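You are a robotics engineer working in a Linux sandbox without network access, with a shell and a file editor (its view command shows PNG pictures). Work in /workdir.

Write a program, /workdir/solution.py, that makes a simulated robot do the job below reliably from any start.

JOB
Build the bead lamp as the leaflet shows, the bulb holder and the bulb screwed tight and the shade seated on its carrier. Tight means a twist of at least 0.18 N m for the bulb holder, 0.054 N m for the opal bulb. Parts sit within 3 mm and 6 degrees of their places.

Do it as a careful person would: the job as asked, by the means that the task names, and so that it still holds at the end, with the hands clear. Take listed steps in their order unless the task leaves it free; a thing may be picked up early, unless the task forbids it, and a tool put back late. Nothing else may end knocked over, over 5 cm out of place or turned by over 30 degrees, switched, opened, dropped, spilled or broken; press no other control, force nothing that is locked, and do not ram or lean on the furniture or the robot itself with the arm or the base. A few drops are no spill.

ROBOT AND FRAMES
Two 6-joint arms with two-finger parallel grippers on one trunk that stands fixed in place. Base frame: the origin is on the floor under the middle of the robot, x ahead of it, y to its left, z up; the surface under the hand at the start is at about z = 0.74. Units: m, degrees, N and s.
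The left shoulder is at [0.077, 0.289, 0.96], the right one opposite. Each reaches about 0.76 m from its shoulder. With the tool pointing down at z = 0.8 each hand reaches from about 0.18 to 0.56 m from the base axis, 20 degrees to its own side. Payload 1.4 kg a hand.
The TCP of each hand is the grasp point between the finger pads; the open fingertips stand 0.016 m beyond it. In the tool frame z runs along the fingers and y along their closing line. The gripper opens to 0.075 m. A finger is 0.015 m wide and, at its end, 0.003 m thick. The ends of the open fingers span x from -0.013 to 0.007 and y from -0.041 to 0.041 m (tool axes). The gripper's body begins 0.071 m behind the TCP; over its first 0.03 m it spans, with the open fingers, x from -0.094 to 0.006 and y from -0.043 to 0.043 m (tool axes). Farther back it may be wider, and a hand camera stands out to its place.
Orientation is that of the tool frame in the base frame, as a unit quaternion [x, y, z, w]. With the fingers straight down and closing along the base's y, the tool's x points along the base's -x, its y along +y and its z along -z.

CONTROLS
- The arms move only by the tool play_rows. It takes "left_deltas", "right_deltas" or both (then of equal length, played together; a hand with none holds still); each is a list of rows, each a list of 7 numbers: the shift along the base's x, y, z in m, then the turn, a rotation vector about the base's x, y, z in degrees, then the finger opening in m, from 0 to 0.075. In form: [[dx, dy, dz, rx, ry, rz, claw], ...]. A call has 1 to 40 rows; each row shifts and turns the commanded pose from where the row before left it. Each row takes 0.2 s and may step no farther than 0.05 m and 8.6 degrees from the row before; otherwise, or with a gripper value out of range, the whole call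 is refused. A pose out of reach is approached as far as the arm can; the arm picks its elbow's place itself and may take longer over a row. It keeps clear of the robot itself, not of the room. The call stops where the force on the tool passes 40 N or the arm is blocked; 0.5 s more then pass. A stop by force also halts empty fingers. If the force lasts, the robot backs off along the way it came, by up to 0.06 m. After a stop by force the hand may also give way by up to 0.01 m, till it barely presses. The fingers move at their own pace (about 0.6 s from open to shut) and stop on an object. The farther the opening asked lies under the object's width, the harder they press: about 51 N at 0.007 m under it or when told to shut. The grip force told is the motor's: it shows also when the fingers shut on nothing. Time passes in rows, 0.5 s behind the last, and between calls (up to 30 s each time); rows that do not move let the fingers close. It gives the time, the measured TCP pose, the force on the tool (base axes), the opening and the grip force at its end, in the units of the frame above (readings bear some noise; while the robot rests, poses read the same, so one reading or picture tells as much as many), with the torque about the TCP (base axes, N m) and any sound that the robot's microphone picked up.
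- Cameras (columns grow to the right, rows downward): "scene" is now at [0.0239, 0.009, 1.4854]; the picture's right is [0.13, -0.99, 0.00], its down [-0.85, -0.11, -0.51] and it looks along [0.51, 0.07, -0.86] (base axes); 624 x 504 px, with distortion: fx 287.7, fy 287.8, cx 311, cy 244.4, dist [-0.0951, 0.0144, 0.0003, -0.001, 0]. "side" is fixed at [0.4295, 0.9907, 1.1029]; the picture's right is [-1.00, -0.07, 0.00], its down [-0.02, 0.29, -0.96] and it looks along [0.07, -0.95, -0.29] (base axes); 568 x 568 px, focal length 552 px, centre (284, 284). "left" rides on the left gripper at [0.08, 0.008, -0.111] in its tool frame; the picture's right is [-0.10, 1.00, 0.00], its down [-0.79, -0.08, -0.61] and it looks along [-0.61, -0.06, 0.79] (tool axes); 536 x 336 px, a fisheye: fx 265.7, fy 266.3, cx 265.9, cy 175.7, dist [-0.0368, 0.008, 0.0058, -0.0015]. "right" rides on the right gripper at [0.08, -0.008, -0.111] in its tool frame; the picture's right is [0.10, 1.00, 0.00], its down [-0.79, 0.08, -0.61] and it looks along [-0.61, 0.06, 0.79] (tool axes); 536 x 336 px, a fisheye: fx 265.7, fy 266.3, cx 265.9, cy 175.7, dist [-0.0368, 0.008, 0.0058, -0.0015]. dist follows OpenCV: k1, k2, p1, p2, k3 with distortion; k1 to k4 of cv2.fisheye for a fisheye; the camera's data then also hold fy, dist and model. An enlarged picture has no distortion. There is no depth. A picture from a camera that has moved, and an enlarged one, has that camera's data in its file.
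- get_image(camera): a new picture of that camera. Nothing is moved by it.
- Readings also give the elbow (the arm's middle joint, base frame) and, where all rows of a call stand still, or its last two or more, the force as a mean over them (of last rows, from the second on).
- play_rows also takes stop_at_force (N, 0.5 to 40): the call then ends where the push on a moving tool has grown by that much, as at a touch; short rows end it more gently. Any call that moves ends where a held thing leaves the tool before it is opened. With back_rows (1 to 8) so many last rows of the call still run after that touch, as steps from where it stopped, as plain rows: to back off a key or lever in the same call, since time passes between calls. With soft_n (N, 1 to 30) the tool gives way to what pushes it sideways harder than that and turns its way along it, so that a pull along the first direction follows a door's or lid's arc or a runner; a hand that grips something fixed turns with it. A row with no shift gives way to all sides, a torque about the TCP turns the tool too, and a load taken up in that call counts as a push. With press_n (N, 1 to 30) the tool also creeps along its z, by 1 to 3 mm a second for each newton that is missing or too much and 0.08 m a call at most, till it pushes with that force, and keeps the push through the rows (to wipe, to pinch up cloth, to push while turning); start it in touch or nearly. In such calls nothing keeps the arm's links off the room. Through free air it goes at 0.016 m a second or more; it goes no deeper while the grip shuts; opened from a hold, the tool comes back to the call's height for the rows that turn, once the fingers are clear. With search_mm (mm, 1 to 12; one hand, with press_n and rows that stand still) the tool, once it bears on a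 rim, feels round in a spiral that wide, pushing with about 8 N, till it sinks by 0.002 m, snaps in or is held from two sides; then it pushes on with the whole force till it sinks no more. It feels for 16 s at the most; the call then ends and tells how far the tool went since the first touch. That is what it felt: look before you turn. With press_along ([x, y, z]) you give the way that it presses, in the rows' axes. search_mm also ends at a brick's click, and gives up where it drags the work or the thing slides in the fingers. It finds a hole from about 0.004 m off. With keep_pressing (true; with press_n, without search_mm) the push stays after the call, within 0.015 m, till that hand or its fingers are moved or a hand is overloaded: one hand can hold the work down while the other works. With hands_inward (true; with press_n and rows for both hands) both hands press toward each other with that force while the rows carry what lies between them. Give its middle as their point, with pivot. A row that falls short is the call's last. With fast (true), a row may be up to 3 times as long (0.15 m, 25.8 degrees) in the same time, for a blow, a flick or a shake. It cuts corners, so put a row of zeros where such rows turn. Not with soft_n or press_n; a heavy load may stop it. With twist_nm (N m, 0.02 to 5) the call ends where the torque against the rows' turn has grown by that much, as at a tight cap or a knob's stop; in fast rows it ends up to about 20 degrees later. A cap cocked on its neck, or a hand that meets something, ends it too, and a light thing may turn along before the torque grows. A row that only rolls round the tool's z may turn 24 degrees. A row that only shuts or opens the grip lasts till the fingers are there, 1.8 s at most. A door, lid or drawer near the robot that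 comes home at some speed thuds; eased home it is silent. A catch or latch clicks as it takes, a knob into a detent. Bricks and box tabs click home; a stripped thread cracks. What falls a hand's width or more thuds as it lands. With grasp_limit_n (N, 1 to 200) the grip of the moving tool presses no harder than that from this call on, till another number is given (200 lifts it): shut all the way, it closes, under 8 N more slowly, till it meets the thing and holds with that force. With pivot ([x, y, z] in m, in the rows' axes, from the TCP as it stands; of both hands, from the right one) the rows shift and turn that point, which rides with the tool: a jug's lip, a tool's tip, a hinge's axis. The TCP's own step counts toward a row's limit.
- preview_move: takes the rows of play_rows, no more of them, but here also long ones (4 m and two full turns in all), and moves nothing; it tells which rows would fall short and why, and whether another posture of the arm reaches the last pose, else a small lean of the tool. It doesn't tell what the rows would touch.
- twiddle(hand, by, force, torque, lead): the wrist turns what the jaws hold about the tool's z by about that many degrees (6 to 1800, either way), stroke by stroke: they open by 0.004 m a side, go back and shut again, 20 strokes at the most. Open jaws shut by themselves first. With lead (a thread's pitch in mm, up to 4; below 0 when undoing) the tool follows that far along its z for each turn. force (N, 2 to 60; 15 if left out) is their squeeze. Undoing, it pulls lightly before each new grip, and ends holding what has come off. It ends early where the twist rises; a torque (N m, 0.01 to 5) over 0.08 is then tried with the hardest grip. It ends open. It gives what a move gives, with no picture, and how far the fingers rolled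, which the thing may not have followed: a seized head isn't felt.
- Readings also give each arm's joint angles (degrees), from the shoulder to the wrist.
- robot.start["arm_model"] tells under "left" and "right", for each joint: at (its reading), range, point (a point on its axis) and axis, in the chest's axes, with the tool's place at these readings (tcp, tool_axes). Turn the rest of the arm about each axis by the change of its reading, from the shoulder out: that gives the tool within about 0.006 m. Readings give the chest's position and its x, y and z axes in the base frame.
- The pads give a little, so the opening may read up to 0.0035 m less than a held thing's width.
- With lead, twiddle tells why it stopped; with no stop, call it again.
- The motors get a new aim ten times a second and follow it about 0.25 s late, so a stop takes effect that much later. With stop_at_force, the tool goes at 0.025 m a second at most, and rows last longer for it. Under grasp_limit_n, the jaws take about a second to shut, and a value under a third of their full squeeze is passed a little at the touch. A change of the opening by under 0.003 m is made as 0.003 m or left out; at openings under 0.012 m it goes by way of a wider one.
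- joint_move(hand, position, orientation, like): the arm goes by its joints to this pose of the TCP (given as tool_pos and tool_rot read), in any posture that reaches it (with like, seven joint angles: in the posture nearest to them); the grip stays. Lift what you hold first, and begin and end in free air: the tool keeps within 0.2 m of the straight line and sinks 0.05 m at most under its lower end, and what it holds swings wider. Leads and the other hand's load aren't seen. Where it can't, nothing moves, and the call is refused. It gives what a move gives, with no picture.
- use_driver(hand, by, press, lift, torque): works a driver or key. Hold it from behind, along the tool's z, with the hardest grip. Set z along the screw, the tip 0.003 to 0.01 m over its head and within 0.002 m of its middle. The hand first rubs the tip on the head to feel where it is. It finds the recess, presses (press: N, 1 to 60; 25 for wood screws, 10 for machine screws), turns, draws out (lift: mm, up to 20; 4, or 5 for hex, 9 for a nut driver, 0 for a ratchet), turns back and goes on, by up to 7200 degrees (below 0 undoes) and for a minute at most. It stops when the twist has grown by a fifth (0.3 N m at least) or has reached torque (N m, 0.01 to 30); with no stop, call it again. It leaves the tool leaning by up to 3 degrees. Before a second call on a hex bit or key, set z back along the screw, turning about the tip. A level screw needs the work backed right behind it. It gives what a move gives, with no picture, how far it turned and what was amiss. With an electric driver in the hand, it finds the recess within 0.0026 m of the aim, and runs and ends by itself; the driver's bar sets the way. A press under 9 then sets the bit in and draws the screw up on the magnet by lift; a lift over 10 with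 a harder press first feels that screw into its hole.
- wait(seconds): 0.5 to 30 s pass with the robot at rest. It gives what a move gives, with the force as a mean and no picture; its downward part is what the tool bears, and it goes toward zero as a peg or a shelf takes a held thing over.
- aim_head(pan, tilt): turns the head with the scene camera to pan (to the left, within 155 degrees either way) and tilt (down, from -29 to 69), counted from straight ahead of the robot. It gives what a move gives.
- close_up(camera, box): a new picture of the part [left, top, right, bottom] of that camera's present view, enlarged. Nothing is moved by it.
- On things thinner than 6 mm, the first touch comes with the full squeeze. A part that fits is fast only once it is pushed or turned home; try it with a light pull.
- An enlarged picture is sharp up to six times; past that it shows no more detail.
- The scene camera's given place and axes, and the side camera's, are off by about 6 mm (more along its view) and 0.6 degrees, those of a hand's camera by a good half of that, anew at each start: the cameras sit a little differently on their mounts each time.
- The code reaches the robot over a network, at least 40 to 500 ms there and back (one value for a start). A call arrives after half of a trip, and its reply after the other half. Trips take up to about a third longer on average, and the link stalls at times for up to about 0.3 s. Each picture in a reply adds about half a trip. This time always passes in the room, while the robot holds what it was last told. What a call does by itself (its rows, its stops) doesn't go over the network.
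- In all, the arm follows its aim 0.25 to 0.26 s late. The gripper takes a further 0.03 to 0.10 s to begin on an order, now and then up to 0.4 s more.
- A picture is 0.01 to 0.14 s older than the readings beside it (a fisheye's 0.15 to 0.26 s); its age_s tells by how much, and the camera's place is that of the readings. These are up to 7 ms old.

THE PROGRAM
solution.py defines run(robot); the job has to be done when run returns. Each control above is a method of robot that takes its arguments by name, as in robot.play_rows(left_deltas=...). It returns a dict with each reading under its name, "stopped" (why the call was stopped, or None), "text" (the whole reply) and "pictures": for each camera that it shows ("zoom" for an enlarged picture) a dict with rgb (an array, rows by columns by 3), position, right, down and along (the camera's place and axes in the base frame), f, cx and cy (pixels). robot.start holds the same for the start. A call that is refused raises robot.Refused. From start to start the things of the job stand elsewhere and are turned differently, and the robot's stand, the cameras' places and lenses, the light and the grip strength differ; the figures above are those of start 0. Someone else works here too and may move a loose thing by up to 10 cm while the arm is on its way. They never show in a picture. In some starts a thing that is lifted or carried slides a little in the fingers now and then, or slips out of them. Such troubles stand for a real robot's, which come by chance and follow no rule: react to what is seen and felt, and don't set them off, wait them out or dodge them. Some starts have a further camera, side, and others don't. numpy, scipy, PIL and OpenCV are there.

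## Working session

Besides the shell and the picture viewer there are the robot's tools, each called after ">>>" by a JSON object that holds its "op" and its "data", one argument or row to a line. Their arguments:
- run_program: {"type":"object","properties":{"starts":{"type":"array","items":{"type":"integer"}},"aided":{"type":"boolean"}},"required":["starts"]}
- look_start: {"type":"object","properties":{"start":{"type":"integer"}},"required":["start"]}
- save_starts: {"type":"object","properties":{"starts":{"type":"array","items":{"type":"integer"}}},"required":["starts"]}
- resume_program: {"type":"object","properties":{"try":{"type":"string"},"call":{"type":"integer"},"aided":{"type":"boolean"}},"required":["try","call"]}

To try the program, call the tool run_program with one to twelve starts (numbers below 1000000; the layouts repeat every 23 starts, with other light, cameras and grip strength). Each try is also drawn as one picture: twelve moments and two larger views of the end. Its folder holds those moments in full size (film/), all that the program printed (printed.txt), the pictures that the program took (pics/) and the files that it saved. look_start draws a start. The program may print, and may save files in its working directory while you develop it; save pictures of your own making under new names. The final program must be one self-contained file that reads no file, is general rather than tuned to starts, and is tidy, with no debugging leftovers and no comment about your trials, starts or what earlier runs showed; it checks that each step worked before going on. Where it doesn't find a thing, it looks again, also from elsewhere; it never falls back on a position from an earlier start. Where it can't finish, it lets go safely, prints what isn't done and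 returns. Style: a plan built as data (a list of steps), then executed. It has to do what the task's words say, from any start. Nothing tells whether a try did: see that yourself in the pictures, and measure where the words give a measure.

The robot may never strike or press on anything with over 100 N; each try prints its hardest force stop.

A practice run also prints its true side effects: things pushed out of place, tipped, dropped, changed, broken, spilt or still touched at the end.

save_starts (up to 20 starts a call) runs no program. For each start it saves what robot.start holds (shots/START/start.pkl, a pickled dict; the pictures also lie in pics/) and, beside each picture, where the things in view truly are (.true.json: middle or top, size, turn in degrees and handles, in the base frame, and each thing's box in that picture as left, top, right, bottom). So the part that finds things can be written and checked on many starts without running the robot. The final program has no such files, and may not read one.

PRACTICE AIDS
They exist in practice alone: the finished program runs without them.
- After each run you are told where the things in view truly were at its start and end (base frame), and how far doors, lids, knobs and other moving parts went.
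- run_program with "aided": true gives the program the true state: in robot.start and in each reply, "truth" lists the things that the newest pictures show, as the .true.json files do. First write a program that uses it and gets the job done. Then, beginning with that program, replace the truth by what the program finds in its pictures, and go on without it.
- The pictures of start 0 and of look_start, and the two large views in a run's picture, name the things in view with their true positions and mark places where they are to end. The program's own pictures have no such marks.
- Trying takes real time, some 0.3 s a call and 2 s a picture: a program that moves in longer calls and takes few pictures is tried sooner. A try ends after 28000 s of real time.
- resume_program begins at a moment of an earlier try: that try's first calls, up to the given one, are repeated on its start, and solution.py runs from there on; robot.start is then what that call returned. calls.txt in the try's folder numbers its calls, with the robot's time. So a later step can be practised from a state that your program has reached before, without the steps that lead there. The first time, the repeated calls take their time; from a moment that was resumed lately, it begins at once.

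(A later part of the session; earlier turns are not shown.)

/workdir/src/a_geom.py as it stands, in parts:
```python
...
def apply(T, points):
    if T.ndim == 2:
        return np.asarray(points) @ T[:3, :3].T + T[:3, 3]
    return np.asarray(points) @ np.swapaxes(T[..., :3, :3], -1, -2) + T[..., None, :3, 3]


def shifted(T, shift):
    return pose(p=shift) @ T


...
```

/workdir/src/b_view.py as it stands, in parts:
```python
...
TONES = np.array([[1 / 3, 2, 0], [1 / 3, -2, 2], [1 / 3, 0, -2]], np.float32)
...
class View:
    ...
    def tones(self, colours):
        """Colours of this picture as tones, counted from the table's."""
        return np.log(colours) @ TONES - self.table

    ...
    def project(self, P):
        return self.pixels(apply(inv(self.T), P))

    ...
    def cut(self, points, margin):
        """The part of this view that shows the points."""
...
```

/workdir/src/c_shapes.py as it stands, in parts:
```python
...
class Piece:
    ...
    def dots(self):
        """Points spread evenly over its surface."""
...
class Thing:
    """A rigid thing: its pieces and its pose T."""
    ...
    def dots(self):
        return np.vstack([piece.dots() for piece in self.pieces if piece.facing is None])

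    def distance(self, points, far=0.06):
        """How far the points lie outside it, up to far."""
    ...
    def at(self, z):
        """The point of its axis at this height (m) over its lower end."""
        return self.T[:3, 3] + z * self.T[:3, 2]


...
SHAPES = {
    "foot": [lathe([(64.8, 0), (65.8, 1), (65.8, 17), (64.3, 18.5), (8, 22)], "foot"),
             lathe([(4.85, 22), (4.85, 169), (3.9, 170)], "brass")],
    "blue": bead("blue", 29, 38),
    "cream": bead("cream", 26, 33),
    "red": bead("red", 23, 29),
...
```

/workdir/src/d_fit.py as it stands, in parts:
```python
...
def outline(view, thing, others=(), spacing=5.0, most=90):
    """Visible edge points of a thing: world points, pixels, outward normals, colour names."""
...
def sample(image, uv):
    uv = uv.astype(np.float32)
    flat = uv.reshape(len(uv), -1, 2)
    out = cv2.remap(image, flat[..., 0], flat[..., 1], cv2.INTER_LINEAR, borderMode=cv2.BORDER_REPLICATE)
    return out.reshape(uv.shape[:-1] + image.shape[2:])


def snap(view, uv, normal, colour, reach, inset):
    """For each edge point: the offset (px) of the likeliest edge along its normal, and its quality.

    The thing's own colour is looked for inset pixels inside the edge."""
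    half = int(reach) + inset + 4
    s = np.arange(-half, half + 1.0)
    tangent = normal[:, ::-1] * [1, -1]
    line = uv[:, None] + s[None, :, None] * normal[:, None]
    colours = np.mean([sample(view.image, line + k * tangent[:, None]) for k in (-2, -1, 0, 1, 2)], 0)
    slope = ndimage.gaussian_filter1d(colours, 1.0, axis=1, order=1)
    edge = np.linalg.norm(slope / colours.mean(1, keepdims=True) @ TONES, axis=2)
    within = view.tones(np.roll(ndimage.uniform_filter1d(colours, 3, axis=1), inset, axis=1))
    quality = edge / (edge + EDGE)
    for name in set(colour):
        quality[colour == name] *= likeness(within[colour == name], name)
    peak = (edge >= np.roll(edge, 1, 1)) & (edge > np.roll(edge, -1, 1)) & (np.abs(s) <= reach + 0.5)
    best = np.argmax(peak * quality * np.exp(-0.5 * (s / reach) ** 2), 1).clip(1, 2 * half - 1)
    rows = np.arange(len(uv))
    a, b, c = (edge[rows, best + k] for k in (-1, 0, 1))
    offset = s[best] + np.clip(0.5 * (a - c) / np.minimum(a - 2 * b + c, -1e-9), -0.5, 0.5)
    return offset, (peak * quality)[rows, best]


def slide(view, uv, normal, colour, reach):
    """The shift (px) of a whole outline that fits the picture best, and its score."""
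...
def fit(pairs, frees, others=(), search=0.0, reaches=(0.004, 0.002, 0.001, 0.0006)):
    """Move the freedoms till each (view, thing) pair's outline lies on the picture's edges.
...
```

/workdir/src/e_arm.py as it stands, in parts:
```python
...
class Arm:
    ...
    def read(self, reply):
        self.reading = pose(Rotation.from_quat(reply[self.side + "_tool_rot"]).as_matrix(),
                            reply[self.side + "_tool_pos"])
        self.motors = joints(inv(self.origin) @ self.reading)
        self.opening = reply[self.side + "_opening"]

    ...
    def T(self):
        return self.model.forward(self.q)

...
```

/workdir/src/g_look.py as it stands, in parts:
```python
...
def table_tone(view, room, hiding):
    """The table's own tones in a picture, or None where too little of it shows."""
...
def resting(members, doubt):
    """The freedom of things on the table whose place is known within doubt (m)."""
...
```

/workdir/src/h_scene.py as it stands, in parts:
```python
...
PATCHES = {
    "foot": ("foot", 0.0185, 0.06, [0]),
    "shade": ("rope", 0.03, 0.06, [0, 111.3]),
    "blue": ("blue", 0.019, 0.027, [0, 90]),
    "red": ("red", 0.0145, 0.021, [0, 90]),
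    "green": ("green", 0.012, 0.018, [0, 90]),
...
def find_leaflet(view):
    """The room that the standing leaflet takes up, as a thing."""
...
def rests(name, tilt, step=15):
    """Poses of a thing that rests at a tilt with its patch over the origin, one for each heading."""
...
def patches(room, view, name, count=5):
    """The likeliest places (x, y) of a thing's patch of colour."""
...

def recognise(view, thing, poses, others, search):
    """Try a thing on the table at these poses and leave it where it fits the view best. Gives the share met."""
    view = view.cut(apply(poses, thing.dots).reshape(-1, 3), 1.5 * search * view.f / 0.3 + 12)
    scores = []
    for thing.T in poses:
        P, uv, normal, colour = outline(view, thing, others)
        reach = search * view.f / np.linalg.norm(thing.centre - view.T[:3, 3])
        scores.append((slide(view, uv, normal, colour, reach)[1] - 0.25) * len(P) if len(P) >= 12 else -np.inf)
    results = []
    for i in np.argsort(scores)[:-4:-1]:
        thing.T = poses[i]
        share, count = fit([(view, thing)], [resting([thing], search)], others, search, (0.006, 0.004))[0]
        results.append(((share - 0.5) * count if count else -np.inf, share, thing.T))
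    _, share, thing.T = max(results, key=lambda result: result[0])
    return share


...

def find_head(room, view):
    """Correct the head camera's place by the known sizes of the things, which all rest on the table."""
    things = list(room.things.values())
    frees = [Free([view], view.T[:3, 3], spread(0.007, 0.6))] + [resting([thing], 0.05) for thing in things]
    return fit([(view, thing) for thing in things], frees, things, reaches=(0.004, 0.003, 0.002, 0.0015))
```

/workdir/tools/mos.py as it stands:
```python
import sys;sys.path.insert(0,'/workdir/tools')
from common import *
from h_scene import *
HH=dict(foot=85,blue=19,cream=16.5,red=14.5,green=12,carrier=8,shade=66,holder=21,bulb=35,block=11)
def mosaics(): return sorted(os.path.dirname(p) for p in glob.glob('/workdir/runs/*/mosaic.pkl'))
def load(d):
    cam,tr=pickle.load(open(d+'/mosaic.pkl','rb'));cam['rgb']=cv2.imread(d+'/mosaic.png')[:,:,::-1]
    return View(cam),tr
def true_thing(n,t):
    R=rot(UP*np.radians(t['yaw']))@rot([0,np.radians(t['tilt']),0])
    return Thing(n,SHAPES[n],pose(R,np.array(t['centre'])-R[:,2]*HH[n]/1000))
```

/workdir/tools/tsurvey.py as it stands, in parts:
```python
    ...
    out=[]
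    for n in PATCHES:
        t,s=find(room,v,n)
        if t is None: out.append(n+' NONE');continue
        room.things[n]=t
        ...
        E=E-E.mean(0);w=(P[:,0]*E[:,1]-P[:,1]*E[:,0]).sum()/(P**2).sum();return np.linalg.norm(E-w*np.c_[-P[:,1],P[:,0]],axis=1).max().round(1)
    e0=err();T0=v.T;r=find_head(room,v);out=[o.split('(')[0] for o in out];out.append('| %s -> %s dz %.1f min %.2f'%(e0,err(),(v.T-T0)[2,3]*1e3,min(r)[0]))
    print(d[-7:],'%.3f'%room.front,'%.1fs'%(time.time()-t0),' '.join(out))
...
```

```bash
cd /workdir && python3 - <<'E'
s=open('src/d_fit.py').read()
s=s.replace("""    edge = np.linalg.norm(slope / colours.mean(1, keepdims=True) @ TONES, axis=2)
""","""    slope = slope / colours.mean(1, keepdims=True) @ TONES
    edge = np.where((colour == "hole")[:, None], slope[..., 0].clip(0), np.linalg.norm(slope, axis=2))
""")
open('src/d_fit.py','w').write(s)

s=open('src/h_scene.py').read()
a=s.index("def recognise(");b=s.index("def find_head(")
s=s[:a]+'''def recognise(view, thing, poses, others, search, within):
    """Try a thing on the table at these poses and leave it where it fits the view best.

    Gives the share of its outline that lies about within (m) of an edge."""
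    view = view.cut(apply(poses, thing.dots).reshape(-1, 3), 1.5 * search * view.f / 0.3 + 12)
    scores = []
    for thing.T in poses:
        P, uv, normal, colour = outline(view, thing, others)
        reach = search * view.f / np.linalg.norm(thing.centre - view.T[:3, 3])
        scores.append((slide(view, uv, normal, colour, reach)[1] - 0.25) * len(P) if len(P) >= 12 else -np.inf)
    results = []
    for i in {0, *np.argsort(scores)[-3:]}:
        thing.T = poses[i]
        share, count = fit([(view, thing)], [resting([thing], search)], others, search, (0.005, 0.004, 2 * within))[0]
        usual = abs(poses[i, 2, 2] - poses[0, 2, 2]) < 0.1
        results.append(((share - 0.5 + 0.05 * usual) * count if count else -np.inf, share, thing.T))
    _, share, thing.T = max(results, key=lambda result: result[0])
    return share


def possible(thing, poses, others):
    """Those of the poses in which a thing is not inside another, and leans on one if its tilt needs that."""
    points = apply(poses, thing.dots).reshape(-1, 3)
    free = np.min([np.full(len(points), 0.06)] + [t.distance(points) for t in others], 0).reshape(len(poses), -1)
    leans = (poses[:, 2, 2] < 0) & (thing.name == "bulb")
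    return poses[(free.min(1) > -0.008) & (~leans | (free[:, thing.dots[:, 2] < 0.017].min(1) < 0.004))]


def find(room, view, name, hiding=(), within=0.001):
    """Search a view for a thing that stands or lies on the table. Gives it, or None."""
    thing, best, best_share = Thing(name, SHAPES[name]), None, 0.55
    others = [t for t in room.things.values() if t.name != name]
    rested = np.vstack([rests(name, tilt) for tilt in PATCHES[name][3]])
    for place in patches(room, view, name):
        poses = possible(thing, shifted(rested, place), others)
        if len(poses):
            share = recognise(view, thing, poses, others + list(hiding), 0.008 + 0.3 * PATCHES[name][2], within)
            if share > best_share:
                best, best_share = Thing(name, thing.pieces, thing.T), share
            if share > 0.8:
                break
    return best, best_share


'''+s[b:]
open('src/h_scene.py','w').write(s)
s=open('tools/tsurvey.py').read()
s=s.replace("""    for n in PATCHES:
        t,s=find(room,v,n)
""","""    for n in ('foot','shade','block','carrier'):
        t,s=find(room,v,n,within=0.003)
        if t is not None: room.things[n]=t
    find_head(room,v)
    for n in PATCHES:
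        t,s=find(room,v,n)
""")
open('tools/tsurvey.py','w').write(s)
E
rm -f view/a.png; timeout 500 python3 tools/tsurvey.py 0 12
```

```text
start23 0.244 8.8s foo 0.97 0 sha 0.95 0 blu 0.78 0 red 1.00 0 gre 0.91 0 blo 0.96 0 bul 0.79 71 cre 1.00 0 hol 0.96 90 car 0.94 0 | 2.7 -> 2.2 dz 0.5 min 0.82
start24 0.212 8.1s foo 0.99 0 sha 0.95 0 blu 0.93 0 red 0.79 0 gre 0.66 0 blo 0.96 0 bul 0.86 102 cre 1.00 0 hol 1.00 90 car 0.96 0 | 1.3 -> 0.9 dz 1.6 min 0.66
start25 0.298 7.8s foo 1.00 0 sha 0.92 0 blu 0.74 0 red 0.97 0 gre 0.85 0 blo 0.98 0 bul 0.84 71 cre 1.00 0 hol 0.87 90 car 0.96 0 | 3.5 -> 2.2 dz 0.9 min 0.74
start26 0.198 8.7s foo 0.98 0 sha 0.92 0 blu 0.98 0 red 0.62 0 gre 0.94 0 blo 1.00 0 bul 0.76 71 cre 1.00 0 hol 0.88 90 car 0.94 0 | 10.1 -> 10.2 dz 0.1 min 0.62
start27 0.306 7.0s foo 0.97 0 sha 0.95 0 blu 0.87 0 red 1.00 0 gre 0.94 0 blo 1.00 0 bul 0.81 71 cre 1.00 0 hol 0.96 90 car 0.94 0 | 1.1 -> 0.9 dz 2.2 min 0.87
start28 0.264 7.5s foo 0.96 0 sha 0.91 0 blu 0.86 0 red 0.86 0 gre 1.00 0 blo 0.98 0 bul 0.85 71 cre 1.00 0 hol 0.85 90 car 0.96 0 | 1.1 -> 0.8 dz 2.3 min 0.82
start29 0.220 7.9s foo 0.97 0 sha 0.93 0 blu 0.88 0 red 0.91 0 gre 0.66 0 blo 0.95 0 bul 0.92 71 cre 1.00 0 hol 0.88 90 car 0.99 0 | 0.9 -> 0.7 dz 0.9 min 0.66
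start30 0.312 6.7s foo 1.00 0 sha 0.90 0 blu 0.80 0 red 0.94 0 gre 1.00 0 blo 1.00 0 bul 0.81 71 cre 1.00 0 hol 0.92 90 car 0.99 0 | 1.4 -> 1.2 dz 2.0 min 0.80
start31 0.296 6.7s foo 1.00 0 sha 0.93 0 blu 0.93 0 red 0.81 0 gre 0.94 0 blo 0.98 0 bul 0.84 71 cre 1.00 0 hol 0.96 90 car 0.95 0 | 1.6 -> 1.1 dz 1.7 min 0.88
start32 0.262 8.6s foo 0.97 0 sha 0.95 0 blu 0.93 0 red 0.67 0 gre 0.91 0 blo 1.00 0 bul 0.88 71 cre 1.00 0 hol 0.92 90 car 0.99 0 | 1.5 -> 1.1 dz 2.0 min 0.72
start33 0.196 6.9s foo 0.98 0 sha 0.92 0 blu 0.88 0 red 0.65 0 gre 0.90 0 blo 0.94 0 bul 0.91 71 cre 1.00 0 hol 0.91 90 car 0.94 0 | 1.5 -> 0.8 dz 1.1 min 0.65
start34 0.208 9.1s foo 0.98 0 sha 0.98 0 blu 0.71 90 red 0.79 0 gre 0.97 0 blo 0.98 0 bul 0.74 71 cre 1.00 0 hol 0.93 90 car 0.98 0 | 654.2 -> 654.1 dz 0.1 min 0.74
```

```bash
cd /workdir && sed -i "s/out=\[o.split('(')\[0\] for o in out\];/out=[o if len(sys.argv)>3 else o.split('(')[0] for o in out];/" tools/tsurvey.py && timeout 100 python3 tools/tsurvey.py 3 4 v; timeout 100 python3 tools/tsurvey.py 11 12 v; cat > /tmp/t5.py <<'E'
import sys;sys.path.insert(0,'/workdir/tools')
from mos import *
v,tr=load(mosaics()[11]);print({n:t['centre'] for n,t in tr.items()})
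c=v.project(tr['blue']['centre']).astype(int);a=cv2.resize(v.rgb[c[1]-60:c[1]+60,c[0]-60:c[0]+60,::-1].copy(),None,fx=4,fy=4)
b=cv2.resize(v.rgb[:,:,::-1].copy(),(940,480))
v,tr=load(mosaics()[3]);c=v.project(tr['bulb']['centre']).astype(int);c=cv2.resize(v.rgb[c[1]-60:c[1]+60,c[0]-60:c[0]+60,::-1].copy(),None,fx=4,fy=4)
cv2.imwrite('/workdir/view/a.png',np.hstack([a,b,c]))
E
rm view/a.png; python3 /tmp/t5.py
```

```text
start26 0.198 8.3s foo 0.98 0(-12,-11) sha 0.92 0(-15,-11) blu 0.98 0(-8,-9) red 0.62 0(-9,-8) gre 0.94 0(-9,-11) blo 1.00 0(-13,-10) bul 0.76 71(-21,-17) cre 1.00 0(-9,-10) hol 0.88 90(-10,-9) car 0.94 0(-5,-10) | 10.1 -> 10.2 dz 0.1 min 0.62
start34 0.208 9.0s foo 0.98 0(-4,-6) sha 0.98 0(-3,-6) blu 0.71 90(-6,746) red 0.79 0(-3,-6) gre 0.97 0(-3,-6) blo 0.98 0(-4,-6) bul 0.74 71(-1,-7) cre 1.00 0(-4,-7) hol 0.93 90(-3,-6) car 0.98 0(-3,-7) | 654.2 -> 654.1 dz 0.1 min 0.74
{'foot': [0.475, 0.134, 0.825], 'blue': [0.277, 0.019, 0.759], 'cream': [0.5, 0.265, 0.756], 'red': [0.348, 0.211, 0.754], 'green': [0.28, 0.36, 0.752], 'carrier': [0.447, 0.473, 0.748], 'shade': [0.355, -0.336, 0.806], 'holder': [0.387, -0.041, 0.753], 'bulb': [0.619, -0.059, 0.757], 'block': [0.47, -0.08, 0.751]}
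```

View /workdir/view/a.png

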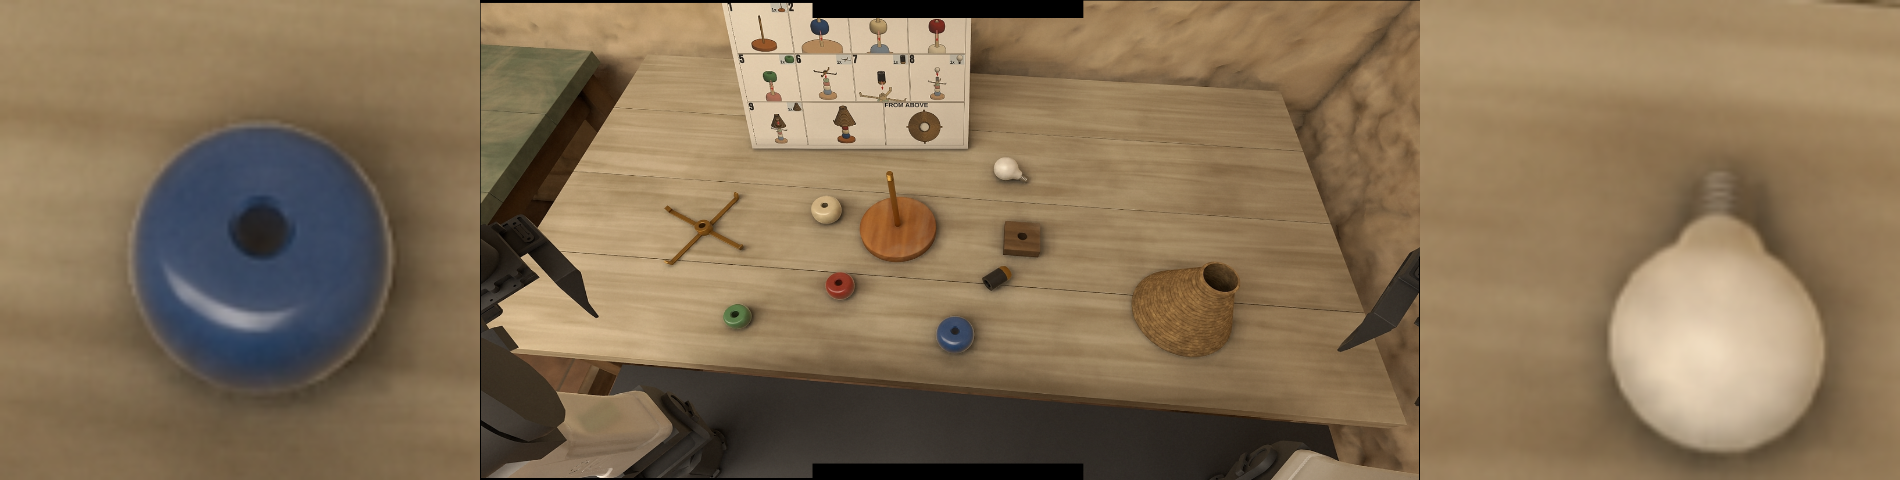

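```bash
cd /workdir && cat > /tmp/t6.py <<'E'
import sys;sys.path.insert(0,'/workdir/tools')
from mos import *
class R: pass
ims=[]
for d in mosaics():
    v,tr=load(d)
    room=R();room.front=0.2;room.things={};room.fixtures=[0]
    v.table=table_tone(v,room,[]);room.fixtures+=find_leaflet(v)
    for n in('foot','block','carrier'): room.things[n]=find(room,v,n,within=0.003)[0]
    find_head(room,v)
    t,s=find(room,v,'bulb')
    P,uv,nn,col=outline(v,t,[],2.5);off,q=snap(v,uv,nn,col,2.5,3)
    c=v.project(t.centre).round().astype(int);h=50;k=5
    im=cv2.resize(v.rgb[c[1]-h:c[1]+h,c[0]-h:c[0]+h,::-1].copy(),None,fx=k,fy=k,interpolation=cv2.INTER_CUBIC)
    for p,qq in zip(uv,q): cv2.circle(im,tuple(((p-c+h+.5)*k).astype(int).tolist()),1,(0,255,0) if qq>.3 else (0,0,255),-1)
    ims.append(im)
    print([v.tones(sample(v.image,v.project(t.at(z)[None])))[0].round(2).tolist() for z in(.006,.012,.022,.0475)])
cv2.imwrite('/workdir/view/a.png',np.vstack([np.hstack(ims[i:i+4]) for i in range(0,12,4)]))
E
rm view/a.png; python3 /tmp/t6.py
```

```text
[[-0.4699999988079071, 0.009999999776482582, 0.009999999776482582], [-0.4699999988079071, 0.019999999552965164, -0.019999999552965164], [0.2800000011920929, -0.11999999731779099, -0.25], [0.46000000834465027, -0.15000000596046448, -0.28999999165534973]]
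[[-0.05000000074505806, -0.05999999865889549, -0.20000000298023224], [0.05999999865889549, -0.09000000357627869, -0.23999999463558197], [0.3700000047683716, -0.12999999523162842, -0.27000001072883606], [0.46000000834465027, -0.1599999964237213, -0.3100000023841858]]
[[0.03999999910593033, -0.07999999821186066, -0.20000000298023224], [0.14000000059604645, -0.11999999731779099, -0.23000000417232513], [0.3100000023841858, -0.12999999523162842, -0.25999999046325684], [0.4300000071525574, -0.1599999964237213, -0.30000001192092896]]
[[-0.36000001430511475, 0.029999999329447746, -0.03999999910593033], [-0.1599999964237213, -0.019999999552965164, -0.07999999821186066], [0.18000000715255737, -0.05999999865889549, -0.15000000596046448], [0.46000000834465027, -0.1599999964237213, -0.3100000023841858]]
[[0.10000000149011612, -0.10999999940395355, -0.23999999463558197], [0.07000000029802322, -0.10999999940395355, -0.23999999463558197], [0.18000000715255737, -0.09000000357627869, -0.23000000417232513], [0.46000000834465027, -0.1599999964237213, -0.30000001192092896]]
[[-0.1899999976158142, -0.05999999865889549, -0.1899999976158142], [0.07000000029802322, -0.05000000074505806, -0.11999999731779099], [0.18000000715255737, -0.05999999865889549, -0.17000000178813934], [0.49000000953674316, -0.15000000596046448, -0.30000001192092896]]
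[[0.009999999776482582, -0.07999999821186066, -0.20999999344348907], [-0.03999999910593033, -0.10000000149011612, -0.20999999344348907], [0.33000001311302185, -0.11999999731779099, -0.2800000011920929], [0.4699999988079071, -0.1599999964237213, -0.30000001192092896]]
[[0.009999999776482582, -0.07000000029802322, -0.2199999988079071], [0.09000000357627869, -0.07999999821186066, -0.23000000417232513], [0.019999999552965164, -0.03999999910593033, -0.07999999821186066], [0.4399999976158142, -0.15000000596046448, -0.27000001072883606]]
[[0.23000000417232513, -0.11999999731779099, -0.2800000011920929], [0.20999999344348907, -0.10000000149011612, -0.25], [0.25999999046325684, -0.10000000149011612, -0.23000000417232513], [0.41999998688697815, -0.1599999964237213, -0.28999999165534973]]
[[-0.4000000059604645, 0.03999999910593033, 0.029999999329447746], [-0.46000000834465027, 0.03999999910593033, 0.0], [0.3400000035762787, -0.12999999523162842, -0.25999999046325684], [0.4699999988079071, -0.15000000596046448, -0.2800000011920929]]
[[-0.3700000047683716, 0.009999999776482582, -0.05999999865889549], [0.07000000029802322, -0.03999999910593033, -0.03999999910593033], [0.2800000011920929, -0.07999999821186066, -0.23999999463558197], [0.5099999904632568, -0.17000000178813934, -0.3100000023841858]]
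[[-0.3199999928474426, 0.03999999910593033, 0.009999999776482582], [-0.41999998688697815, 0.05000000074505806, -0.0], [0.18000000715255737, -0.07000000029802322, -0.1899999976158142], [0.46000000834465027, -0.1599999964237213, -0.28999999165534973]]
```

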